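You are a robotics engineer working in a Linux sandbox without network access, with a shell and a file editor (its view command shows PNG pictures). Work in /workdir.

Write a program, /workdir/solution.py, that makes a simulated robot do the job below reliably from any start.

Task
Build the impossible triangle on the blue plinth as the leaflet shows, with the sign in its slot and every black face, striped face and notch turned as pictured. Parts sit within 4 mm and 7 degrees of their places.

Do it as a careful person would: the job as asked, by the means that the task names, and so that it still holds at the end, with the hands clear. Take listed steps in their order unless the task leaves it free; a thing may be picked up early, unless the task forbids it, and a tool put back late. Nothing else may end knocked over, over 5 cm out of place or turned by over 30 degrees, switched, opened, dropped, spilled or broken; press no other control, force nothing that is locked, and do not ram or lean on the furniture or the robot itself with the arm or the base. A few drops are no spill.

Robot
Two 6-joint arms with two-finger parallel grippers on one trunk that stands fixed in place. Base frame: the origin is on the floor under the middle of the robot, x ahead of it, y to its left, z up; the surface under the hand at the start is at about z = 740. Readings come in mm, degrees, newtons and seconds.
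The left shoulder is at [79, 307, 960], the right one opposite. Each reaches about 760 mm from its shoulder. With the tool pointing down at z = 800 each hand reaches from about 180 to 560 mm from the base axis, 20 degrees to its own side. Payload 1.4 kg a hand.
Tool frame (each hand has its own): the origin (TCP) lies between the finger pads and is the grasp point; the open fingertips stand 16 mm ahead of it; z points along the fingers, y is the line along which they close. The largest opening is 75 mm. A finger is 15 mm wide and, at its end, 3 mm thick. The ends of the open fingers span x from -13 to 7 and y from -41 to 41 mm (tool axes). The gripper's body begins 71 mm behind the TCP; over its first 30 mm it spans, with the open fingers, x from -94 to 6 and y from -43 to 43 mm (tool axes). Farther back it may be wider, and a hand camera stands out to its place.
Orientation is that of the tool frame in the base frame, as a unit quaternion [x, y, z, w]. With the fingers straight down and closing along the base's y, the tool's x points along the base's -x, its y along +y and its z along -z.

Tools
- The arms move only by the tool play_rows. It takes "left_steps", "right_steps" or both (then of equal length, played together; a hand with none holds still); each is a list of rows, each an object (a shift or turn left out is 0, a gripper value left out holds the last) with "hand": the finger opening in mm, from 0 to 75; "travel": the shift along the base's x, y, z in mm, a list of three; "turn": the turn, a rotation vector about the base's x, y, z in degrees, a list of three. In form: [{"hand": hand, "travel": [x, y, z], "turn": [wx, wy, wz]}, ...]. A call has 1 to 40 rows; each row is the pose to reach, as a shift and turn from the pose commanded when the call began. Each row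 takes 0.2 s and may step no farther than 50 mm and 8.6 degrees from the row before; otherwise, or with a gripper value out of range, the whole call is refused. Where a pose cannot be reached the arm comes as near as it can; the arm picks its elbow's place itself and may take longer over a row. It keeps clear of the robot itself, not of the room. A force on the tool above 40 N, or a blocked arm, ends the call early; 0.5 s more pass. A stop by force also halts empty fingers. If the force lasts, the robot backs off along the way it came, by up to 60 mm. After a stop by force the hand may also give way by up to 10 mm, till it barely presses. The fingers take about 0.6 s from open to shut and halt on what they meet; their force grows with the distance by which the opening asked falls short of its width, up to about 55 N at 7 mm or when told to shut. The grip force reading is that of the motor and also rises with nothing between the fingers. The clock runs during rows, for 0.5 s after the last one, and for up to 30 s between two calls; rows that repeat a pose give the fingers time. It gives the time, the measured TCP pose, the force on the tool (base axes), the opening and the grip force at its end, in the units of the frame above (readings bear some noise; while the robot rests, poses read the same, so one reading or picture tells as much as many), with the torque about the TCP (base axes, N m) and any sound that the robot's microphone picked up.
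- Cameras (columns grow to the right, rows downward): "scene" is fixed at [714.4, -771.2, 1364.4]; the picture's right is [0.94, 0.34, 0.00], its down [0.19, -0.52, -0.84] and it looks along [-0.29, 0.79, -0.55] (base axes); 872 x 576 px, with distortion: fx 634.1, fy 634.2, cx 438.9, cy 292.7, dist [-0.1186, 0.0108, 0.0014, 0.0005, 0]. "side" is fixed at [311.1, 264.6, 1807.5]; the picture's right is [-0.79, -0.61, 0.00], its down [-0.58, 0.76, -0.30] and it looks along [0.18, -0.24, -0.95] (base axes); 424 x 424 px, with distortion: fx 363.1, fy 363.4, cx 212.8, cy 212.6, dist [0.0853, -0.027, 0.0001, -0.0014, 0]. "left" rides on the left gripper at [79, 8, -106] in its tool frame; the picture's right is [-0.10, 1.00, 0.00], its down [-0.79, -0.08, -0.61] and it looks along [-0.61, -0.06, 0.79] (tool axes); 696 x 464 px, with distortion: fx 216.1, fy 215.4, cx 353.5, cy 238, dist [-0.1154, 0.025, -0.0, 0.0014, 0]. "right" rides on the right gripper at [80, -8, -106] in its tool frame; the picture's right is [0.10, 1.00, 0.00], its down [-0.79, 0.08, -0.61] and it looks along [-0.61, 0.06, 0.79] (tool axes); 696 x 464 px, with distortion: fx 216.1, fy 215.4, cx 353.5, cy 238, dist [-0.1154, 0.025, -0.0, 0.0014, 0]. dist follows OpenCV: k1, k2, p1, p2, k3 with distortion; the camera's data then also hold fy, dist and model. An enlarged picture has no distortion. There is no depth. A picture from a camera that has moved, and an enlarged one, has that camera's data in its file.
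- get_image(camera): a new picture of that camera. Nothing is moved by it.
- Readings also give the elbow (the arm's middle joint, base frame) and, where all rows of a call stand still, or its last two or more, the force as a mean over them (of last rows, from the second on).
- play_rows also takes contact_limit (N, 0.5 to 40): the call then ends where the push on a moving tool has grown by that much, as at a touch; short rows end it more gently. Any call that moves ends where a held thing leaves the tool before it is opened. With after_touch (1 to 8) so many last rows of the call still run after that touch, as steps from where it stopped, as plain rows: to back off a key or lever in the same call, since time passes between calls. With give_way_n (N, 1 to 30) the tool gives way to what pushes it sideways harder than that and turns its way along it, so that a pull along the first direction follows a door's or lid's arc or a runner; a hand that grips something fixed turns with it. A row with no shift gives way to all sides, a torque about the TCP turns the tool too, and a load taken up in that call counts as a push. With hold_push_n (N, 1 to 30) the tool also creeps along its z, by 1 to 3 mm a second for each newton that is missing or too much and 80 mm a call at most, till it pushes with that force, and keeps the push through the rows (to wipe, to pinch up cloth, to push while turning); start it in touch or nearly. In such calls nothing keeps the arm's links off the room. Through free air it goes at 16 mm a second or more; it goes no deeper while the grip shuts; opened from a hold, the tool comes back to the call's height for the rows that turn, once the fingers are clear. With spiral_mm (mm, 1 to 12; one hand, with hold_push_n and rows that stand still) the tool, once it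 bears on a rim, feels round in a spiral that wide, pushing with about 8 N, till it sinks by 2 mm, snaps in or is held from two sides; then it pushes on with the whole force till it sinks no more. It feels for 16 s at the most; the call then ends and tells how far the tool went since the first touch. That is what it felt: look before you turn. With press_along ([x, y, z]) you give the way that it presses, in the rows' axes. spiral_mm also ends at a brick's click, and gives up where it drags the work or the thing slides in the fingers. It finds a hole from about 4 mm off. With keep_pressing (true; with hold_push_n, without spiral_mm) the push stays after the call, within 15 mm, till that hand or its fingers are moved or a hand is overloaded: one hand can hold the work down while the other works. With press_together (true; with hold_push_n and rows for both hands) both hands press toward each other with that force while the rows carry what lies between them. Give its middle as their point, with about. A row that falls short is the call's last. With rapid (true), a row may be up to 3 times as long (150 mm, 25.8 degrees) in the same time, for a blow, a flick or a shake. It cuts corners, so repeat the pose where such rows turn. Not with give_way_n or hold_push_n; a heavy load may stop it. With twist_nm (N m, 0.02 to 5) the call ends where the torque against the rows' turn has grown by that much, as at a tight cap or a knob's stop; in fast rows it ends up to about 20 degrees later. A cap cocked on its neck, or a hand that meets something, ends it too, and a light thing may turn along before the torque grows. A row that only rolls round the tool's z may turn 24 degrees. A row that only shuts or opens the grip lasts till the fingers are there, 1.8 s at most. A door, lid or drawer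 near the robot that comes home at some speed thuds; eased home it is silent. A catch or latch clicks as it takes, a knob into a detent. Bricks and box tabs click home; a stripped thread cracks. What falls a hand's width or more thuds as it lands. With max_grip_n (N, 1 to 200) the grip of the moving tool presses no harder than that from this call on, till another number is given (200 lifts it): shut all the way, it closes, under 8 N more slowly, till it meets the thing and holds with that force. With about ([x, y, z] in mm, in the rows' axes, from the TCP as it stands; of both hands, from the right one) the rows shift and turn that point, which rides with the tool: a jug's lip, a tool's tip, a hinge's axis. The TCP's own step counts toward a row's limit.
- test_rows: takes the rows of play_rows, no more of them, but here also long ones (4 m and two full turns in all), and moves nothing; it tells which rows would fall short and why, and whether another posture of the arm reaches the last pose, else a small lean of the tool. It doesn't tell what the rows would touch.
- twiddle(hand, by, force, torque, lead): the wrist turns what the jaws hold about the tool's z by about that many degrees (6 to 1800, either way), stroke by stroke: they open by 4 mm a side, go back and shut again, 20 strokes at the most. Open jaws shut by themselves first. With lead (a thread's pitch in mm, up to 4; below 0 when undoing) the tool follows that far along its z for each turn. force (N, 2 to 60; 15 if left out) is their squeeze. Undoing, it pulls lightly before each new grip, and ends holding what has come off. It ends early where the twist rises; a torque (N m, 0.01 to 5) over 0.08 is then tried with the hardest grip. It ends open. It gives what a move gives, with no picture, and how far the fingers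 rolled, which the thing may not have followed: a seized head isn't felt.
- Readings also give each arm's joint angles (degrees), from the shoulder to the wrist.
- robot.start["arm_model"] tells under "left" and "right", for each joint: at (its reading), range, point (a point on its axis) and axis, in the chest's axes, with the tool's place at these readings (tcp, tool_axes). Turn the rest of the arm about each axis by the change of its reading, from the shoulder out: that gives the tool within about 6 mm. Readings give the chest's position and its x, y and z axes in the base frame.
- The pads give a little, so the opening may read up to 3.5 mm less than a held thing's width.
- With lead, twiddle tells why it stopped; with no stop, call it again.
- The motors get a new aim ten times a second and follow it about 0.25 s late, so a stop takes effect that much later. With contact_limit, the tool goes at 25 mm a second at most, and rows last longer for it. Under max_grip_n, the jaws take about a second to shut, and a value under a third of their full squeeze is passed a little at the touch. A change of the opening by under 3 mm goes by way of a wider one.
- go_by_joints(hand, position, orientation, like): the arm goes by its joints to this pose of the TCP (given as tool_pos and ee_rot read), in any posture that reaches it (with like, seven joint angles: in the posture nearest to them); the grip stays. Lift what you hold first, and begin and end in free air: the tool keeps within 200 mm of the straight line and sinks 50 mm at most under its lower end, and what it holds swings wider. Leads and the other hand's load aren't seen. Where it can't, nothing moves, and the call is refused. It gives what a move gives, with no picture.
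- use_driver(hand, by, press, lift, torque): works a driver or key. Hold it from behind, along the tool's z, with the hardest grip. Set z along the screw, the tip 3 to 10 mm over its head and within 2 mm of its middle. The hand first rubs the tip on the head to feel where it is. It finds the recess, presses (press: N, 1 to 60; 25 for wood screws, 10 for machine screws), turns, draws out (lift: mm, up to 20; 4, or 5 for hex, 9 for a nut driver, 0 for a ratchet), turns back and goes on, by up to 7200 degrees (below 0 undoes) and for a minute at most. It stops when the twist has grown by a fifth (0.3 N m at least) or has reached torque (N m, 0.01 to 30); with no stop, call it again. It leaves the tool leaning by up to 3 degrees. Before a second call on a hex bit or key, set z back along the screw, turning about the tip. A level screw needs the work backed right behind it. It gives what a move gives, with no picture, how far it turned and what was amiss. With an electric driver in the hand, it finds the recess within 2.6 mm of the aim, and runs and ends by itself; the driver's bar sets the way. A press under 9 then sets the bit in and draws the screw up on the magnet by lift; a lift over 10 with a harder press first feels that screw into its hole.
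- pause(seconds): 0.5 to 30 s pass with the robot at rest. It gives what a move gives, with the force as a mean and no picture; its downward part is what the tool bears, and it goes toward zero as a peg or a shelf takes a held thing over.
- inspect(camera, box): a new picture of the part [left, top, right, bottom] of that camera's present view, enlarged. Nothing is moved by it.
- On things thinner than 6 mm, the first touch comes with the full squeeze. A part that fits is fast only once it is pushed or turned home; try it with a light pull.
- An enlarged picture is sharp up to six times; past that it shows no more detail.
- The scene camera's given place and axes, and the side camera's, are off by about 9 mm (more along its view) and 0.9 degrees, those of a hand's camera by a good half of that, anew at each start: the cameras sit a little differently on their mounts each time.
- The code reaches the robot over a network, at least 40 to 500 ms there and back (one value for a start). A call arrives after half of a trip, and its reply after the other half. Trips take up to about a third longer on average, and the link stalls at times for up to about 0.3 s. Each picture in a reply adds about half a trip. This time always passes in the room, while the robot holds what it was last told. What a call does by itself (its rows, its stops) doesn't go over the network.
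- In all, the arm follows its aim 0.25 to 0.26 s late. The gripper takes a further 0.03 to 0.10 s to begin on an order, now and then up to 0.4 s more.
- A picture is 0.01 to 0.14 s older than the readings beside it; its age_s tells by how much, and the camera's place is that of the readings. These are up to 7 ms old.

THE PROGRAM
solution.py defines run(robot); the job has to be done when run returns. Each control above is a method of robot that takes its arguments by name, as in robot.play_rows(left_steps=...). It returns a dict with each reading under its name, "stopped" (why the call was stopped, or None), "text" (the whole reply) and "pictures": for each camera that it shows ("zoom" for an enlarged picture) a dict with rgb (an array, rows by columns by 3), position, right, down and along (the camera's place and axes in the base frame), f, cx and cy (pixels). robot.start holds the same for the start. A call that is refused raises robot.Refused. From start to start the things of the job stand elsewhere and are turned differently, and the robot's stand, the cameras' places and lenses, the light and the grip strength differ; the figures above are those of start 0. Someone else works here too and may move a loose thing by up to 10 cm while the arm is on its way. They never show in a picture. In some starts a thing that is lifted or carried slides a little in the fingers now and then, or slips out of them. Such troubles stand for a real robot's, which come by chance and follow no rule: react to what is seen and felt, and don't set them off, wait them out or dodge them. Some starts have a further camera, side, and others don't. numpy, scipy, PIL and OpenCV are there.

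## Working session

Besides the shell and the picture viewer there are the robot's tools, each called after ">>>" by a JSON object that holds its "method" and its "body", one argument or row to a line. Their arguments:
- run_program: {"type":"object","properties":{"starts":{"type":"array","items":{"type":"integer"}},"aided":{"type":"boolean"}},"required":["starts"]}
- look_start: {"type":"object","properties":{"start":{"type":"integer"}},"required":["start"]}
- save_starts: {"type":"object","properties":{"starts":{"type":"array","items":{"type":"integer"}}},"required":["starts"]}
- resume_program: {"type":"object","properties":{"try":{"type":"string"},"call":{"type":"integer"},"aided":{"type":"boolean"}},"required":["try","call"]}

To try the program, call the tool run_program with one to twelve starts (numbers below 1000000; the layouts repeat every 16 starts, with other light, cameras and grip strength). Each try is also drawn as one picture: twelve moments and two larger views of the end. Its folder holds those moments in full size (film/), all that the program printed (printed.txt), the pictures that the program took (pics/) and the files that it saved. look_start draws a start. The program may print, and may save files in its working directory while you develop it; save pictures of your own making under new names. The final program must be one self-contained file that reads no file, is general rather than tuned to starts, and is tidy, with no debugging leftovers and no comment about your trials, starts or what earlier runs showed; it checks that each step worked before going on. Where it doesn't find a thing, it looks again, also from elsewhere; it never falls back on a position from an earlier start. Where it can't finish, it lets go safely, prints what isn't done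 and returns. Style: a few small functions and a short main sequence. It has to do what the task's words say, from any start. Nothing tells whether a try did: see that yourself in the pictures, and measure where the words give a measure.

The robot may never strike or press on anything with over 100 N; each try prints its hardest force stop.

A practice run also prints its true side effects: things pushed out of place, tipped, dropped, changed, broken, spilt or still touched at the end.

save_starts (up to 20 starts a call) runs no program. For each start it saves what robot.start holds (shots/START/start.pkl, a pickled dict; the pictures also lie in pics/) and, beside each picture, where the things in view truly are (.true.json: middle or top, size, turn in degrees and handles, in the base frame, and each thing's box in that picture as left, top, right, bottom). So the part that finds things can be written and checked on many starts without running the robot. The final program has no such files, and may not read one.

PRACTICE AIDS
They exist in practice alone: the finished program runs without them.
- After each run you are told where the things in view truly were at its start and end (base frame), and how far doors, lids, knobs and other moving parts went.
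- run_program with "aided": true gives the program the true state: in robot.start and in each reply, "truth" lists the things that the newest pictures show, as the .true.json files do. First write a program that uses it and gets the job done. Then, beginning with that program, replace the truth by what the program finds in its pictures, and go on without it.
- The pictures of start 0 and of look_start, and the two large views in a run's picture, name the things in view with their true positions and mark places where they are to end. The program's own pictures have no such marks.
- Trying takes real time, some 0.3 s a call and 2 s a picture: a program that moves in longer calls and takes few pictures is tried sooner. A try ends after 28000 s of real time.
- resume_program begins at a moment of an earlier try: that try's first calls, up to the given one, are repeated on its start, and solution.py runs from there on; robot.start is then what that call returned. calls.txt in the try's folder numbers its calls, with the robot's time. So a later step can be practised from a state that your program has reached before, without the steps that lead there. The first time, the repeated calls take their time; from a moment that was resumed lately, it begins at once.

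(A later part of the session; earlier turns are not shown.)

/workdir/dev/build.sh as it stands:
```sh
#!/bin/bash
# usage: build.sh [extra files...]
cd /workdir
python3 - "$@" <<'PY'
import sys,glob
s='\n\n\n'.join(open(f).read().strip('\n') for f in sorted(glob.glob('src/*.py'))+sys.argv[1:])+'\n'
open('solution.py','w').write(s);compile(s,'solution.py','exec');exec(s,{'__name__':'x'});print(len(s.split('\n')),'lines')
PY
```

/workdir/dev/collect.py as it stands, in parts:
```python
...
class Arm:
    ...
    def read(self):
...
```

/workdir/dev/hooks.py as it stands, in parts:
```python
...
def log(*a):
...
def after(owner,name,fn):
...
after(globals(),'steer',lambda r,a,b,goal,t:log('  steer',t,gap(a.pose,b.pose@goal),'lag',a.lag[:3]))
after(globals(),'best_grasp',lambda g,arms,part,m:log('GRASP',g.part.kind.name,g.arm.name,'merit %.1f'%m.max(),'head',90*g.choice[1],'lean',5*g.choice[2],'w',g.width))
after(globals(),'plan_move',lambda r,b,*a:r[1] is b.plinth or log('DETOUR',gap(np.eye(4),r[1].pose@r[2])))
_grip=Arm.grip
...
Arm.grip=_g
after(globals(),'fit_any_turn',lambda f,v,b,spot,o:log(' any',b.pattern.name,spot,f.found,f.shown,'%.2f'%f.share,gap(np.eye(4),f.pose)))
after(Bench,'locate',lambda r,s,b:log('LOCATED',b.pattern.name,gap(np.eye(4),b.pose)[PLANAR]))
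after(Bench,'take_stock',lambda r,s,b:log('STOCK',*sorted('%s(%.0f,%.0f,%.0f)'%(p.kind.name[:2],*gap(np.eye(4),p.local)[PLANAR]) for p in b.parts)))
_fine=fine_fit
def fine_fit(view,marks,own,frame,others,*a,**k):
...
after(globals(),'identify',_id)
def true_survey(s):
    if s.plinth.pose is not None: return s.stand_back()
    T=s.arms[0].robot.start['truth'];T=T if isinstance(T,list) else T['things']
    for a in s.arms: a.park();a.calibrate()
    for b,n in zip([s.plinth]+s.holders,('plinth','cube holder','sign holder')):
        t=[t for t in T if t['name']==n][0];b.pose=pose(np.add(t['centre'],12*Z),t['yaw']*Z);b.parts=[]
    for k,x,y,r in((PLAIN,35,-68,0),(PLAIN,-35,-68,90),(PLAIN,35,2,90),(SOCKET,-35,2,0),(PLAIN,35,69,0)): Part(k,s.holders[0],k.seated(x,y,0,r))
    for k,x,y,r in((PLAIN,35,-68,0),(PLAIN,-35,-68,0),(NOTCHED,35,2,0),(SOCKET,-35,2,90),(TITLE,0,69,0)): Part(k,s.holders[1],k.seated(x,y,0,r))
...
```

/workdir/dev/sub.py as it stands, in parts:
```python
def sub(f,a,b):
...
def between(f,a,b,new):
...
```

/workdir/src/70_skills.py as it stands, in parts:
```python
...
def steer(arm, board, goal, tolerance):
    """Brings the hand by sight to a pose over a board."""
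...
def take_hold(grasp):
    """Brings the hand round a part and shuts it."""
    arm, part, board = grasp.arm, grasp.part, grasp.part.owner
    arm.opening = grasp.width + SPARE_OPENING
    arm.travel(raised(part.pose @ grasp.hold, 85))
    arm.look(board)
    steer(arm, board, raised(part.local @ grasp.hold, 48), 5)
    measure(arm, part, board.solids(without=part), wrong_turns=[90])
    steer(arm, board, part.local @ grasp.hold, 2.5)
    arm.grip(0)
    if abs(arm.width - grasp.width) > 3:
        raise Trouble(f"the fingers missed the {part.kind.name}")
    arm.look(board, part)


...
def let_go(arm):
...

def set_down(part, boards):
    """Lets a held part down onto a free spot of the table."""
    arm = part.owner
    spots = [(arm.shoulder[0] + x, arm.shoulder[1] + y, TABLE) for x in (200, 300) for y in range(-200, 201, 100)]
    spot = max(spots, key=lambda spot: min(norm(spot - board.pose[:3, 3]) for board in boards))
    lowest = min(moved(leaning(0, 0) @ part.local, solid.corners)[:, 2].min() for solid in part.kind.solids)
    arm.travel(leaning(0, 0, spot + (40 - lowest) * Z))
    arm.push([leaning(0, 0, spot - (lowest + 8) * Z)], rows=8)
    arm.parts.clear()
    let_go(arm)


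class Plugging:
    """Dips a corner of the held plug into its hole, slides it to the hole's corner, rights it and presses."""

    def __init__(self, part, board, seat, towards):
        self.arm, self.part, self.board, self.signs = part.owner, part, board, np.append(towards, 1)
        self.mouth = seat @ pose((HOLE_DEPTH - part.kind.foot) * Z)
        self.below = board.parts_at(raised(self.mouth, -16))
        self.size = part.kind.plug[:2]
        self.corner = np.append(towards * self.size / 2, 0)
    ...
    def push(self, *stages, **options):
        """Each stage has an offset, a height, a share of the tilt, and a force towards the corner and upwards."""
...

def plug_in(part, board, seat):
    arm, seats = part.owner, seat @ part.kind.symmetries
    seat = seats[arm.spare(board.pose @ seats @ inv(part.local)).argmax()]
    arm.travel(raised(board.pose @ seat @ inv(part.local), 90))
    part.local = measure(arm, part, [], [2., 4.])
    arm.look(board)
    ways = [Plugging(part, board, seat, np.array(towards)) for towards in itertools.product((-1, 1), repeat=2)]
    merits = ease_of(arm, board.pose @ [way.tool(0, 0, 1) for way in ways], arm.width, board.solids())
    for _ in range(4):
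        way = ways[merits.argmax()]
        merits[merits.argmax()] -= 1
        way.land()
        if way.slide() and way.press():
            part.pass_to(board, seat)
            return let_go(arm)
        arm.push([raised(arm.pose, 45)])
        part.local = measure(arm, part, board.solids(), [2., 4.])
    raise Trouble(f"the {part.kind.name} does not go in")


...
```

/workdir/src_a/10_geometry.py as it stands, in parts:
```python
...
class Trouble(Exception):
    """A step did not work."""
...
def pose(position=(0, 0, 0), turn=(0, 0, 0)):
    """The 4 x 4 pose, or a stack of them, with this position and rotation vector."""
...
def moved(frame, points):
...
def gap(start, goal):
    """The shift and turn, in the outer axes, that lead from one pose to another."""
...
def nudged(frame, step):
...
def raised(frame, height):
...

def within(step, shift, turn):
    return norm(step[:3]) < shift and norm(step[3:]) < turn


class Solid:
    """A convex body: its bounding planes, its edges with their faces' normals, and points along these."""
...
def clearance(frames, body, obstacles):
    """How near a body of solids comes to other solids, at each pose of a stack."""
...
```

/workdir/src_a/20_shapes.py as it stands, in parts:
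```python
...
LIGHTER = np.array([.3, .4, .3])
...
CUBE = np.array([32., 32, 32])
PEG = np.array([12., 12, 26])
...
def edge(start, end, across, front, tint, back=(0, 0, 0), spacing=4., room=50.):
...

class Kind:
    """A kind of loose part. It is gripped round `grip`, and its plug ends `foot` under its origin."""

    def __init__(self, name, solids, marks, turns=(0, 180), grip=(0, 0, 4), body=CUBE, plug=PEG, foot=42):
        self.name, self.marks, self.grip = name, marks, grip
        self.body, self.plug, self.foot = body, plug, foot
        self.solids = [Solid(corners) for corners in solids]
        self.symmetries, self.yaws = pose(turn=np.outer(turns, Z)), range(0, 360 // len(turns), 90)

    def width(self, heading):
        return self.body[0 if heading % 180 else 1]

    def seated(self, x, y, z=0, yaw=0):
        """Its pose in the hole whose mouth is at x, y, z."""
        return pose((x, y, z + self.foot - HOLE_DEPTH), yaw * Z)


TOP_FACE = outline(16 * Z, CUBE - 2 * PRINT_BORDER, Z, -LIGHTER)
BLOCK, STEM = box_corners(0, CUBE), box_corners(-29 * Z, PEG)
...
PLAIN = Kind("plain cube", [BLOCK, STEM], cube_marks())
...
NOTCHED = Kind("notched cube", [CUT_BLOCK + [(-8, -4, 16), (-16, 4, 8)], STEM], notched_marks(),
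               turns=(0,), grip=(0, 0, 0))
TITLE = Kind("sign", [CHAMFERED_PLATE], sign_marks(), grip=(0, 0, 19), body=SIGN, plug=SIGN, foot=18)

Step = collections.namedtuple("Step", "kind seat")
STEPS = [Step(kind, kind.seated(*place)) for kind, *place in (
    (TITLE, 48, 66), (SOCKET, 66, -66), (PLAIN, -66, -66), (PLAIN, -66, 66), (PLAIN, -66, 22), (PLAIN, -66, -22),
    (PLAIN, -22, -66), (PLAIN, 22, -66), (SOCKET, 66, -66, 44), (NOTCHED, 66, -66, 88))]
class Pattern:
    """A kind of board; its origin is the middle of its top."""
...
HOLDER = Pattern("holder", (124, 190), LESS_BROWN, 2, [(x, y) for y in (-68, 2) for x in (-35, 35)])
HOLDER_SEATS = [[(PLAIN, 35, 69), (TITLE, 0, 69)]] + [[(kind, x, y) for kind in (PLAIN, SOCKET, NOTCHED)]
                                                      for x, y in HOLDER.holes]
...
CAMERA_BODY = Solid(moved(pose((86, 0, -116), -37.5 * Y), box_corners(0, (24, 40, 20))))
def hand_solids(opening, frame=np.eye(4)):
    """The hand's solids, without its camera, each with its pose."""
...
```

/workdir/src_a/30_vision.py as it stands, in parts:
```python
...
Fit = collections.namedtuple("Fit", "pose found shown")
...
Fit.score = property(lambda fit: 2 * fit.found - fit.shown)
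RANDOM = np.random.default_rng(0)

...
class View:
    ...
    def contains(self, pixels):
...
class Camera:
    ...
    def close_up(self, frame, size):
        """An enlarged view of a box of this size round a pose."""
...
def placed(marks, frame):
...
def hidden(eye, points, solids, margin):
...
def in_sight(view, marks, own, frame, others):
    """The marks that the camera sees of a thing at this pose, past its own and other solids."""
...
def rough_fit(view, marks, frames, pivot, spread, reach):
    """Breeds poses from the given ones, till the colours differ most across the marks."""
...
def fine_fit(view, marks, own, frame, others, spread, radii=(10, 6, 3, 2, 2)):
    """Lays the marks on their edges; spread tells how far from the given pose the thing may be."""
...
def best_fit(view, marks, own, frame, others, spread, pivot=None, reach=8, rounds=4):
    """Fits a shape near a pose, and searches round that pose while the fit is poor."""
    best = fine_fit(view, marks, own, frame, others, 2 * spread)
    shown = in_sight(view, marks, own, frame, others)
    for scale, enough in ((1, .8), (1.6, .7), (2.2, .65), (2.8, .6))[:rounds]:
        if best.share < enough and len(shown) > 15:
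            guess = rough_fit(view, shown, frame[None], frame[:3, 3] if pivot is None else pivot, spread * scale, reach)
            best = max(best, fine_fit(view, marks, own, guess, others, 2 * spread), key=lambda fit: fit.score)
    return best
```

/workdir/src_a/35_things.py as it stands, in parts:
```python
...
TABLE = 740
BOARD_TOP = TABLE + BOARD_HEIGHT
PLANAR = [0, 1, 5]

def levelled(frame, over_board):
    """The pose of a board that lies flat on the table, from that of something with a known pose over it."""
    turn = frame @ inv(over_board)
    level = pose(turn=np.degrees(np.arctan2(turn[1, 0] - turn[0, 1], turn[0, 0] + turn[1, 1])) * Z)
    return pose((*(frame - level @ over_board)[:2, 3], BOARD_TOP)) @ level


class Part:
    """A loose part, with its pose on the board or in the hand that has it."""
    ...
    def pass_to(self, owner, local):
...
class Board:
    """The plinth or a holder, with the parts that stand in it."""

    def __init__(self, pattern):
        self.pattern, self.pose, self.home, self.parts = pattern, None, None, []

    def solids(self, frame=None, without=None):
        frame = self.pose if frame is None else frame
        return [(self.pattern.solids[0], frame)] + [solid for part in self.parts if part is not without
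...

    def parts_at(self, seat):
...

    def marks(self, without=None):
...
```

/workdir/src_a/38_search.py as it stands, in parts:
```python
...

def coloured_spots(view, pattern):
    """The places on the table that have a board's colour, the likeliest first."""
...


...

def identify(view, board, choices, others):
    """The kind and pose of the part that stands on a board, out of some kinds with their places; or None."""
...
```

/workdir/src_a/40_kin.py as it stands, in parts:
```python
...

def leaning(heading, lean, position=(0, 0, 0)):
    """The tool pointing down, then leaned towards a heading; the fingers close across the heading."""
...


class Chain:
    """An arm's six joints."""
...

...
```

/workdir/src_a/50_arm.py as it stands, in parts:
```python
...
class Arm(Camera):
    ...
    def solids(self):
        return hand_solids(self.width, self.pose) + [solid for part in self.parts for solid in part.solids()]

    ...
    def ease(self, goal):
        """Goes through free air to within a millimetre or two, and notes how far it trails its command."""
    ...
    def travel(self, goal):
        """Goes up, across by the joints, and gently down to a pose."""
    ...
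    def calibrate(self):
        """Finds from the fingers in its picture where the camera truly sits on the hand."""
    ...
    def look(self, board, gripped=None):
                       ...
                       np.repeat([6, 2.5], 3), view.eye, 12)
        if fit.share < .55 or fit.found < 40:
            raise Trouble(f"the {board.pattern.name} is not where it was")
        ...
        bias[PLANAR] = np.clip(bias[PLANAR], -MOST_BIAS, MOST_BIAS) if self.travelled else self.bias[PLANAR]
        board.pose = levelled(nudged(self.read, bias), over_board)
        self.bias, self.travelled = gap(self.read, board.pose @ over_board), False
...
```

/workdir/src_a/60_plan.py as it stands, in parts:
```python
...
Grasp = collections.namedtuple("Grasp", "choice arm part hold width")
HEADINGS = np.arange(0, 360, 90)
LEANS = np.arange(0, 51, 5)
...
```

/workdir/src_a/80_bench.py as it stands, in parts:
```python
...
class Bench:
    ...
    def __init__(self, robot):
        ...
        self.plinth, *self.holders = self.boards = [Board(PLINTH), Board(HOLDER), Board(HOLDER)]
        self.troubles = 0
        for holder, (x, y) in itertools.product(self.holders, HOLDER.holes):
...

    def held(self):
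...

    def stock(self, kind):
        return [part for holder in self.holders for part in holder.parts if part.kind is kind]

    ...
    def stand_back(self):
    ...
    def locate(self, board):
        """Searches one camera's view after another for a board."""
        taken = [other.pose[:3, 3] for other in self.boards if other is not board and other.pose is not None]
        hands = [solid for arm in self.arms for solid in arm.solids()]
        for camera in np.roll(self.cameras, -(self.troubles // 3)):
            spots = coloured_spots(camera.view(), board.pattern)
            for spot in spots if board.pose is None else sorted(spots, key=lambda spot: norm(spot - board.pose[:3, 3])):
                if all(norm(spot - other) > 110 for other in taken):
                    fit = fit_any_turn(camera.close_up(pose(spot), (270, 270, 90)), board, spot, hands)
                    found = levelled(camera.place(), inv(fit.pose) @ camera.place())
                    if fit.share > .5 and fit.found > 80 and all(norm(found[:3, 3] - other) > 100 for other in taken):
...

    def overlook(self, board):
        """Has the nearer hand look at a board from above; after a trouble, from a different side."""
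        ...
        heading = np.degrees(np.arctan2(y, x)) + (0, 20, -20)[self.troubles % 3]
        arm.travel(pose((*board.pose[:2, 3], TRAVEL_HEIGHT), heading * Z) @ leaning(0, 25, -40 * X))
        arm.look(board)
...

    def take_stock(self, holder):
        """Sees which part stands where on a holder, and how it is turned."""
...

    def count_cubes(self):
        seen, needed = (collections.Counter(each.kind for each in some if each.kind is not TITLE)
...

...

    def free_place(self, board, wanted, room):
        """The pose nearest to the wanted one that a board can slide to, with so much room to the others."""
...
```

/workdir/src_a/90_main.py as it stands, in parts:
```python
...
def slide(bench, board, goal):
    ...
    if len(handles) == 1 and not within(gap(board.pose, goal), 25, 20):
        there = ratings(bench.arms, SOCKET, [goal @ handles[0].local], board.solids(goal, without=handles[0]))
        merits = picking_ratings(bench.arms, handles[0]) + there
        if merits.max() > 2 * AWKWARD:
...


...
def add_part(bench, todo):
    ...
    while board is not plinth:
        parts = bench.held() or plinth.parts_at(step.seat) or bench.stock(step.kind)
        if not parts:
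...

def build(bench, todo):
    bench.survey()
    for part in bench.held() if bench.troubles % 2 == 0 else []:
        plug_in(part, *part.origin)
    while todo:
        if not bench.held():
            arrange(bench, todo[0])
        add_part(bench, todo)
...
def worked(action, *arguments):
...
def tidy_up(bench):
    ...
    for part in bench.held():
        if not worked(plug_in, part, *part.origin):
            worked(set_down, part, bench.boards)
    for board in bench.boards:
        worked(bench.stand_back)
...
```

View /workdir/runs/025_start7006/pics/000_side.png

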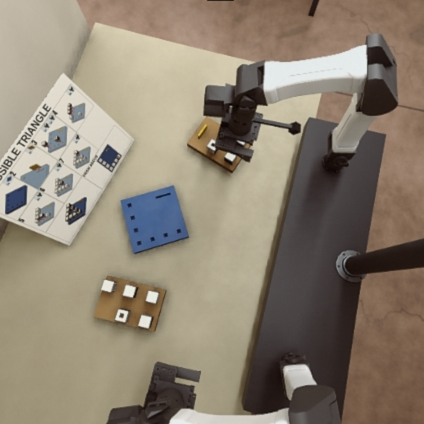

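```bash
cd /workdir && python3 - <<'E'
exec(open('dev/sub.py').read())
f='src/20_shapes.py'
between(f,'class Kind:','    def width','''class Kind:
    """A kind of loose part. The hand aims at `grip` from `depth` away, and its plug ends `foot` under its origin."""

    def __init__(self, name, solids, marks, turns=(0, 180), grip=4, depth=0, body=CUBE, plug=PEG, foot=42):
        self.name, self.marks, self.grip, self.depth = name, marks, grip, depth
        self.body, self.plug, self.foot = body, plug, foot
        self.solids = [Solid(corners) for corners in solids]
        self.corners = np.vstack(solids)
        self.symmetries, self.yaws = pose(turn=np.outer(turns, Z)), range(0, 360 // len(turns), 90)

    def hold(self, heading, lean):
        return leaning(heading, lean, self.grip * Z) @ pose(-self.depth * Z)

    def lying(self, frame, height=0):
        """That pose, let down till the part's lowest point is at this height."""
        return raised(frame, height - moved(frame, self.corners)[:, 2].min())

''')
sub(f,'grip=(0, 0, 0))','grip=0)')
sub(f,'grip=(0, 0, 19),','grip=8, depth=12,')
sub(f,'HOLDER_SEATS =','TABLE_TOP = Pattern("fallen part", (400, 400), LIGHTER, 0, [])\nHOLDER_SEATS =')
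sub(f,'''Step = collections''','''FACES = pose(turn=[90 * X, -90 * X, 90 * Y, -90 * Y, 180 * X, 0 * X])

Step = collections''')
s=open('src/40_kin.py').read();i=s.index('def leaning');j=s.index('class Chain');lean=s[i:j];open('src/40_kin.py','w').write(s[:i]+s[j:])
sub('src/10_geometry.py','def within',lean+'''def yaws(step):
    return pose(turn=np.outer(np.arange(0, 360, step), Z))


def within''')

f='src/35_things.py'
sub(f,'def levelled(frame, over_board):','def levelled(frame, over_board, height=BOARD_TOP):')
sub(f,'[:2, 3], BOARD_TOP)) @ level','[:2, 3], height)) @ level')
sub(f,'''with the parts that stand in it."""
''','''with the parts that stand in it."""
    FEWEST_MARKS = 40
''')
open(f,'a').write('''

class Ground(Board):
    """The table round a part that lies loose, among the boards. Only the part shows where it is."""
    FEWEST_MARKS = 20

    def __init__(self, spot, boards):
        super().__init__(TABLE_TOP)
        self.pose, self.boards = pose((*spot[:2], TABLE)), boards

    def solids(self, frame=None, without=None):
        shift = np.eye(4) if frame is None else frame @ inv(self.pose)
        return super().solids(frame, without) + [(solid, shift @ at) for solid, at in solids_of(self.boards)]

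    def marks(self, without=None):
        return placed(self.parts[0].kind.marks, self.parts[0].local)


def solids_of(things):
    return [solid for thing in things for solid in thing.solids()]
''')

f='src/38_search.py'
between(f,'def coloured_spots','def identify','''def looks_like(thing, colours):
    """Which of these colours, given as shares of the table's, may be those of a kind of board or part."""
    red, green, blue = np.moveaxis(colours, -1, 0)
    if isinstance(thing, Pattern):
        return (blue - red) / (red + green + blue + .5) * np.sign(thing.tint[0]) > .08
    return blue < .55 * green - .05 if thing is TITLE else (colours.max(-1) < .4) & (blue > .6 * red)


def coloured_spots(view, thing, size, known=()):
    """The places on the table that have a thing's colour, past the known solids; the likeliest first."""
    grid = np.stack(np.meshgrid(np.arange(150, 780, 4), np.arange(-600, 600, 4), BOARD_TOP), -1)[:, :, 0]
    pixels = view.pixels(grid)
    colours, seen = view.colours(pixels), view.contains(pixels)
    if not seen.any():
        return []
    alike = seen & looks_like(thing, colours / (np.percentile(colours[seen], 65, axis=0) + 1))
    alike[alike] = ~hidden(view.eye, grid[alike], known, 3)
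    share = cv2.GaussianBlur(np.float32(alike), (0, 0), size / 11, borderType=cv2.BORDER_CONSTANT)
    peaks = (share == cv2.dilate(share, np.ones((size // 4 + 1, size // 4 + 1)))) & (share > .1)
    return grid[peaks][np.argsort(-share[peaks])][:4]


def fit_any_turn(view, marks, own, spot, others, faces=FACES[-1:], spread=(20, 20, 0, 0, 0, 12)):
    """Fits a shape that lies near a spot on one of these faces, however it is turned."""
    fits = [Fit(pose(spot), 0, len(marks))]
    for frame in np.vstack(pose(spot) @ yaws(30)[:, None] @ faces):
        shown = in_sight(view, marks, own, frame, others)
        if len(shown) > 30:
            frame = rough_fit(view, shown, frame[None], spot, np.array(spread), .8 * spread[0])
            fits.append(fine_fit(view, marks, own, frame, others, np.repeat([20., 4], 3), (14, 10, 6, 3, 2, 2)))
    twins = np.vstack(best_of(fits).pose @ yaws(90)[:, None] @ faces)
    return best_of(best_fit(view, marks, own, twin, others, np.repeat([4., 1.5], 3)) for twin in twins)


def at_rest(kind, frame, eye):
    """The pose in which a part that was seen there lies flat on the table or on a board, unless it leans."""
    up = frame[:3, :3] @ np.trunc(frame[2, :3] / np.cos(np.radians(10)))
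    flat = nudged(frame, np.append(0 * Z, np.degrees(np.cross(up, Z))))
    ray = frame[:3, 3] - eye
    for height in (TABLE, BOARD_TOP):
        rise = gap(flat, kind.lying(flat, height))[2]
        if up.any() and abs(rise) < 10:
            return pose(ray * rise / ray[2]) @ flat
    return frame


''')
f='src/30_vision.py'
sub(f,'best = max(best, fine_fit(view, marks, own, guess, others, 2 * spread), key=lambda fit: fit.score)','best = best_of([best, fine_fit(view, marks, own, guess, others, 2 * spread)])')
sub(f,'RANDOM = ','best_of = functools.partial(max, key=lambda fit: fit.score)\nRANDOM = ')

f='src/50_arm.py'
sub(f,'fit.found < 40','fit.found < board.FEWEST_MARKS')
sub(f,'board.pose = levelled(nudged(self.read, bias), over_board)','board.pose = levelled(nudged(self.read, bias), over_board, board.pose[2, 3])')
sub(f,'[solid for part in self.parts for solid in part.solids()]','solids_of(self.parts)')

f='src/60_plan.py'
between(f,'HEADINGS =','','''HEADINGS, LEANS = (grid.ravel() for grid in np.mgrid[0:360:90, -180:180:5])
SPARE_OPENING = 18
HEADROOM = 8
AWKWARD, UNUSABLE = -20, -1000


def ease_of(arm, tools, opening, obstacles):
    """Rates tool poses by the reach and the room that they leave."""
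    spare = arm.spare([*tools, *raised(tools, 55)]).reshape(2, -1).min(0)
    room = np.zeros(len(tools))
    if (spare > 4).any():
        room[spare > 4] = clearance(tools[spare > 4], hand_solids(opening) + [(CAMERA_BODY, np.eye(4))], obstacles)
    return np.where(room > 1.5, -110 / np.clip(spare - 7, 2.5, 55) - 20 / np.clip(room, 1.5, 12), UNUSABLE)


def ratings(arms, kind, frames, obstacles):
    """Rates the holds on a part at each of these poses, by arm and hold."""
    tools = np.array(frames)[:, None] @ kind.hold(HEADINGS, LEANS)
    leans = np.degrees(np.arctan2(-tools[..., 2, 0], -tools[..., 2, 2]))
    upright = (np.abs(leans - 8) < 50) & (np.abs(tools[..., 2, 1]) < .5)
    result = np.full((len(frames), len(arms), len(LEANS)), float(UNUSABLE))
    for (index, arm), heading in itertools.product(enumerate(arms), (0, 90)):
        some = upright & (HEADINGS % 180 == heading)
        if some.any():
            result[:, index][some] = ease_of(arm, tools[some], kind.width(heading) + SPARE_OPENING, obstacles)
    return result - (np.abs(leans - 12) / 16 + 10 * (np.abs(leans - 25) > 27))[:, None]


def picking_ratings(arms, part):
    if part.owner not in arms:
        frame = raised(part.pose, HEADROOM * isinstance(part.owner, Ground))
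        return ratings(arms, part.kind, [frame], part.owner.solids(without=part))[0]
    result = np.full((len(arms), len(LEANS)), UNUSABLE)
    result[part.grasp.choice] = 0
    return result


def placing_ratings(bench, step):
    """Rates the holds on a step's part in its seat, among the parts of the steps before."""
    plinth, (kind, seat) = bench.plinth, STEPS[step]
    built = [(solid, plinth.pose @ at) for other, at in STEPS[:step] for solid in other.solids]
    return ratings(bench.arms, kind, plinth.pose @ seat @ kind.symmetries, plinth.solids()[:1] + built).max(0)


def best_grasp(arms, part, merits):
    if merits.max() <= UNUSABLE:
        raise Trouble(f"no hand can bring the {part.kind.name} to its place")
    arm, hold = choice = np.unravel_index(merits.argmax(), merits.shape)
    return Grasp(choice, arms[arm], part, part.kind.hold(HEADINGS[hold], LEANS[hold]), part.kind.width(HEADINGS[hold]))


def free_holes(bench, part):
    """The seats for a part in the holders, each with the ratings of the holds on it there."""
    kind = part.kind
    for holder, (fitting, x, y), yaw in itertools.product(bench.holders, sum(HOLDER_SEATS[1:], []), kind.yaws):
        seat = kind.seated(x, y, 0, yaw)
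        if fitting is kind and set(holder.parts_at(seat)) <= {part}:
            frames = holder.pose @ seat @ kind.symmetries
            yield ratings(bench.arms, kind, frames, holder.solids(without=part)).max(0), holder, seat


def resting_places(bench, kind):
    """The ways to lay a part on the free table, each with the ratings of the holds on it there."""
    seats = [kind.lying(yaw @ face) for yaw in yaws(30) for face in FACES[:2 if kind is TITLE else 5]]
    for ground in bench.clearings():
        for there, seat in zip(ratings(bench.arms, kind, raised(ground.pose @ seats, HEADROOM), ground.solids()), seats):
            yield there, ground, seat


def plan_move(bench, parts, todo):
    """The grasp on one of these parts that suits the next step and leaves good ones for the later steps;
    and where that part goes: to the plinth, or to a stop on the way where it is taken anew."""
    kind, seat = STEPS[todo[0]]
    placing = [placing_ratings(bench, step) for step in todo if STEPS[step].kind is kind][:len(parts)]
    picking = np.array([picking_ratings(bench.arms, part) for part in parts], float)
    picking -= bench.troubles * RANDOM.uniform(0, 3, (len(parts), len(bench.arms), 4))[..., HEADINGS // 90]
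    merits = (np.array(placing)[:, None] + picking).max((2, 3))
    best = linear_sum_assignment(merits.clip(1.5 * AWKWARD), maximize=True)[1][0]
    routes, stops = [(placing[0], bench.plinth, seat)], []
    if merits[0, best] < AWKWARD:
        stops = [*free_holes(bench, parts[best]), *(resting_places(bench, kind) if parts[best] is bench.stray else [])]
    for _ in range(4):
        onward = np.max([route[0] for route in routes], 0)
        routes[1:] = [(there + (there + onward).max(), *stop) for there, *stop in stops]
    onward, board, seat = max(routes, key=lambda route: (picking[best] + route[0]).max())
    return best_grasp(bench.arms, parts[best], picking[best] + onward), board, seat
''')

f='src/70_skills.py'
sub(f,'''    steer(arm, board, part.local @ grasp.hold, 2.5)
''','''    steer(arm, board, raised(part.local @ grasp.hold, HEADROOM * isinstance(board, Ground)), 2.5)
    if np.ptp(moved(part.pose, part.kind.corners)[:, 2]) < 2 * HEADROOM:
        arm.push([part.pose @ grasp.hold], -Z)
''')
between(f,'def set_down','class Plugging','''def set_down(part, ground, seat):
    """Lays a held part on the table."""
    arm, tool = part.owner, ground.pose @ seat @ inv(part.local)
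    arm.travel(raised(tool, 50))
    arm.ease(raised(tool, 25))
    arm.push([raised(tool, HEADROOM / 2)], rows=6)
    part.pass_to(ground, seat)
    let_go(arm)


''')

f='src/80_bench.py'
sub(f,'self.troubles = 0','self.stray, self.troubles = None, 0')
sub(f,'''        hands = [solid for arm in self.arms for solid in arm.solids()]
''','')
sub(f,'coloured_spots(camera.view(), board.pattern)','coloured_spots(camera.view(), board.pattern, 200)')
sub(f,'''                    fit = fit_any_turn(camera.close_up(pose(spot), (270, 270, 90)), board, spot, hands)
''','''                    view = camera.close_up(pose(spot), (270, 270, 90))
                    fit = fit_any_turn(view, board.marks(), board.solids(np.eye(4)), spot, solids_of(self.arms))
''')
sub(f,'def overlook(self, board):','def overlook(self, board, lean=25):')
sub(f,'leaning(0, 25, -40 * X)','leaning(0, lean, -40 * X)')
between(f,'    def count_cubes','    def free_place','''    def find_fallen(self, kind):
        """Looks on and round one board after another for a part that is in no hole."""
        for lean, board in itertools.product((25, 0), sorted(self.boards, key=lambda board: norm(board.pose[:3, 3] - self.last))):
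            arm = self.overlook(board, lean)
            for spot in coloured_spots(arm.view(), kind, 40, solids_of(self.arms + self.seated())):
                view = arm.close_up(pose(spot), (90, 90, 60))
                fit = fit_any_turn(view, kind.marks, [(solid, np.eye(4)) for solid in kind.solids], spot,
                                   solids_of(self.arms + self.boards), FACES, (11, 11, 11, 8, 8, 12))
                if fit.share > .65 and fit.found > 30:
                    ground = Ground(fit.pose[:3, 3], self.boards)
                    return Part(kind, ground, inv(ground.pose) @ at_rest(kind, fit.pose, view.eye))

    def survey(self, kind):
        """Finds the boards and the parts; and a part of this kind, if one is missing."""
        self.last = next((arm.pose[:3, 3] for arm in self.arms if arm.parts), self.stray.pose[:3, 3] if self.stray else self.last)
        self.stand_back()
        for arm in self.arms:
            arm.bias[PLANAR] = 0
            if arm.mount is arm.given_mount:
                arm.calibrate()
        for board in self.boards:
            self.locate(board)
        if not self.held():
            for holder in self.holders:
                self.take_stock(holder)
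            seen, needed = (collections.Counter(each.kind for each in some) for some in (self.seated(), STEPS))
            self.stray = self.find_fallen(kind) if kind in needed - seen else None
            if seen - needed or needed - seen and not self.stray and self.troubles < 2:
                raise Trouble("the parts in sight are not those of the kit")

    def clearings(self):
        """Free spots of the table, one on each stretch along its near edge."""
        for ys in np.arange(-500, 500, 25).reshape(5, -1):
            spots = pose([(x, y, TABLE + 10) for x in range(250, 400, 25) for y in ys])
            room = clearance(spots, [(PLAIN.solids[0], np.eye(4))], solids_of(self.boards))
            if room.max() > 30:
                yield Ground(spots[room.clip(0, 80).argmax(), :3, 3], self.boards)

''')
sub(f,'self.stray, self.troubles = None, 0','self.stray, self.last, self.troubles = None, np.zeros(3), 0')
sub(f,'''    def stock(''','''    def seated(self):
        return [part for board in self.boards for part in board.parts]

    def loose(self):
        """The part that is in a hand or lies about, if any."""
        return self.held() or [part for part in [self.stray] if part and isinstance(part.owner, Ground)]

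    def stock(''')

f='src/90_main.py'
sub(f,'without=handles[0]))\n','without=handles[0]))[0]\n')
sub(f,'parts = bench.held() or plinth','parts = bench.loose() or plinth')
sub(f,'''        plug_in(part, board, seat)
''','''        (set_down if isinstance(board, Ground) else plug_in)(part, board, seat)
''')
sub(f,'''    bench.survey()
    for part in bench.held() if bench.troubles % 2 == 0 else []:
        plug_in(part, *part.origin)
''','''    bench.survey(STEPS[todo[0]].kind)
    for part in bench.held():
        if bench.troubles % 2 == 0 and part is not bench.stray:
            plug_in(part, *part.origin)
''')
sub(f,'''        if not bench.held():
            arrange''','''        if not bench.loose():
            arrange''')
sub(f,'''        if not worked(plug_in, part, *part.origin):
            worked(set_down, part, bench.boards)
''','''        if part is bench.stray or not worked(plug_in, part, *part.origin):
            ground = min(bench.clearings(), key=lambda ground: norm(ground.pose[:3, 3] - part.pose[:3, 3]))
            worked(set_down, part, ground, part.kind.lying(leaning(0, 0) @ part.local))
''')
f='dev/hooks.py'
sub(f,"'head',90*g.choice[1],'lean',5*g.choice[2]","'head',HEADINGS[g.choice[1]],'lean',LEANS[g.choice[1]]")
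sub(f,"log('DETOUR',gap(np.eye(4),r[1].pose@r[2]))","log('DETOUR',r[1].pattern.name,(r[1].pose@r[2])[:3,3],'peg',-(r[1].pose@r[2])[:3,2])")
sub(f,"lambda f,v,b,spot,o:log(' any',b.pattern.name,spot,","lambda f,v,m,own,spot,*o:log(' any',len(m),spot,")
sub(f,"def true_survey(s):","def true_survey(s,kind=None):")
sub(f,"_fine=fine_fit","after(Bench,'find_fallen',lambda r,s,k:log('FALLEN',*((r.pose[:3,3],'peg',-r.pose[:3,2],'y',r.pose[:3,1]) if r else [None])))\n_fine=fine_fit")
E
grep -n "choice\|STEPS\|survey" dev/mock.py dev/M | cut -c1-200; cat dev/M; sed -n 30,60p dev/mock.py | cut -c1-220; nproc
```

```text
dev/mock.py:15:    G['Bench'].survey=G['true_survey'];G['MOCK']=True;G['STIFFNESS']*=1e6
#!/bin/bash
# summary of mock runs
for s in "$@"; do echo -n "$s: "; grep -E "GRASP|DETOUR|PRINT [TrN][rao]|Error" /tmp/mock$s/log.txt | sed -E 's/.*GRASP (..).* (l|r)[a-z]+ merit -([0-9]+).*lean ([0-9]+).*/\1\2\3\/\4/; s/.*DETOUR.*/D/; s/.*ran to end.*cpu/cpu/; s/.*PRINT Trouble: (.{20}).*/[\1]/' | tr '\n' ' '; echo; done
                if h>0: r.w[a]=h
                r.t+=.2*len(rows)+.8
                r.now.update({a+'_tool_pos':P[-1][:3,3],a+'_ee_rot':R.from_matrix(P[-1][:3,:3]).as_quat(),a+'_gripper_width':h or r.w[a]-G['SPARE_OPENING'],a+'_joint angles':np.insert(r.C[a].solve(P[-1:])[0][0],2,0),'tim
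            return dict(r.now)
        def inspect(r,camera,box):
            p=dict(r.start['pictures'][camera]);r.t+=.6
            if camera in r.T: C=r.T[camera]@r.M[camera];p.update(position=C[:3,3],right=C[:3,0],down=C[:3,1],along=C[:3,2])
            return {'pictures':{'zoom':p}}
    G['run'](Robot())
2
```

```bash
cd /workdir && grep -c "Ground" src/*.py | tr '\n' ' ' && dev/build.sh dev/hooks.py && export OMP_NUM_THREADS=1 OPENBLAS_NUM_THREADS=1 && (python3 dev/mock.py 0 1 2 3 4 5 6 7 >/tmp/m1 2>&1 & python3 dev/mock.py 8 9 10 11 12 13 14 15 >/tmp/m2 2>&1; wait); tail -3 /tmp/m1; dev/M 0 1 2 3 4 5 6 7 8 9 10 11 12 13 14 15
```

```text
src/10_geometry.py:0 src/20_shapes.py:0 src/30_vision.py:0 src/35_things.py:1 src/38_search.py:0 src/40_kin.py:0 src/50_arm.py:0 src/60_plan.py:1 src/70_skills.py:1 src/80_bench.py:3 src/90_main.py:1 1327 lines
ran to end, robot time 743.4000000000029 real 22 cpu 122
The triangle is built.
ran to end, robot time 688.8000000000026 real 21 cpu 140
0: sor9/20 sir16/25 sor9/20 sol9/20 sol9/25 pll10/15 pll10/30 pll11/25 pll10/20 plr11/30 plr11/30 sor10/25 sor10/35 nor23/35 D nor11/30 cpu 20 
1: sir17/20 sor10/25 sol9/20 pll10/35 plr11/30 pll11/35 pll10/30 pll10/25 plr13/20 sor10/35 sol10/35 nor17/35 cpu 35 
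2: sor10/25 sir16/30 sor10/25 sol10/20 sor9/25 pll10/15 pll10/35 pll10/30 pll10/25 plr10/30 plr10/30 sor10/30 sor10/35 nor12/40 cpu 51 
3: sir18/35 sol11/25 sor10/25 pll9/15 pll11/30 pll10/30 pll12/15 plr10/30 plr10/20 sor10/30 sor11/30 nor13/30 cpu 66 
4: sor9/20 sir21/35 sor9/20 sol10/25 sor9/25 pll9/20 pll10/30 pll10/30 pll10/20 plr11/25 plr12/15 sor10/25 sor10/35 nor16/30 cpu 83 
5: sir17/30 sor10/20 sor9/25 pll12/20 pll10/35 pll11/30 pll9/25 plr12/25 plr10/15 sor10/25 sol10/35 nor23/15 D nor13/30 cpu 102 
6: sor9/20 sir18/15 sor9/20 sor9/25 sol9/20 pll9/20 plr13/30 pll10/30 pll10/30 pll10/25 plr14/15 sor9/30 sol10/35 nor24/15 D nor12/30 cpu 122 
7: sir20/25 sol10/25 sol9/20 pll11/35 pll11/35 pll10/30 pll10/20 pll10/25 plr13/15 sor10/35 sol11/45 nor25/10 D nol13/50 cpu 140 
8: sir15/25 sol9/25 sol9/20 pll11/20 plr11/35 pll10/35 pll9/25 pll12/25 plr10/20 sor10/25 sor10/35 nor11/30 cpu 16 
9: sir17/30 sor9/25 sol9/25 pll10/20 pll10/35 pll11/30 pll10/30 plr10/30 plr10/30 sor10/25 sol10/35 nor22/35 D nor11/35 cpu 34 
10: sor9/25 sir20/40 sor9/25 sol10/25 sol10/25 pll10/15 pll12/30 pll10/30 pll9/20 plr10/30 plr11/20 sor10/30 sor10/35 nor14/30 cpu 50 
11: sir17/35 sor11/20 sol9/25 pll9/15 pll10/30 pll10/30 pll10/20 plr11/25 plr11/15 sor10/30 sol10/25 nor22/15 D nol12/45 cpu 69 
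12: sir16/25 sor9/20 sor9/25 pll10/20 pll13/35 pll12/40 pll10/30 plr10/30 plr10/20 sor10/25 sol10/35 nor22/20 D nor12/30 cpu 87 
13: sor9/20 sir17/30 sor9/20 sol9/25 sol9/25 pll9/20 pll11/35 pll10/30 pll10/20 plr11/30 plr11/25 sor10/30 sor10/35 nor24/30 D nor12/30 cpu 108 
14: sir17/25 sor10/25 sol10/25 pll10/25 plr11/30 pll10/35 pll10/25 pll11/30 plr11/20 sor10/30 sol10/35 nor15/30 cpu 123 
15: sor9/20 sir17/20 sor9/20 sor9/25 sol9/25 pll9/25 pll10/35 pll10/30 pll10/30 plr11/30 plr11/15 sor10/30 sol10/35 nor23/20 D nor12/30 cpu 143 
```

```bash
cd /workdir && ls && ls dev src && wc -l src/* && cat dev/build.sh
```

```text
dev
final_a.py
pics
runs
shots
solution.py
src
src_021
src_a
start0
view
dev:
L
M
base.py
base2.py
bias.pkl
build.sh
cams.py
collect.py
crop.py
draw.py
fake.py
feas.py
fing.py
flip.py
grip.py
hooks.py
kin.py
kin0.py
leaf.py
meas.py
mock.py
mont.py
ratio.py
reach.py
seated.py
sep.py
sg.py
sg2.py
sg3.py
sg4.py
sg5.py
sg6.py
show.py
stiff.py
sub.py
surv.py
sysid.py
t1.py
tab.py
x.py

src:
10_geometry.py
20_shapes.py
30_vision.py
35_things.py
38_search.py
40_kin.py
50_arm.py
60_plan.py
70_skills.py
80_bench.py
90_main.py
   97 src/10_geometry.py
  150 src/20_shapes.py
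  172 src/30_vision.py
   78 src/35_things.py
   58 src/38_search.py
   56 src/40_kin.py
  135 src/50_arm.py
   89 src/60_plan.py
  156 src/70_skills.py
  125 src/80_bench.py
  103 src/90_main.py
 1219 total
#!/bin/bash
# usage: build.sh [extra files...]
cd /workdir
python3 - "$@" <<'PY'
import sys,glob
s='\n\n\n'.join(open(f).read().strip('\n') for f in sorted(glob.glob('src/*.py'))+sys.argv[1:])+'\n'
open('solution.py','w').write(s);compile(s,'solution.py','exec');exec(s,{'__name__':'x'});print(len(s.split('\n')),'lines')
PY
```

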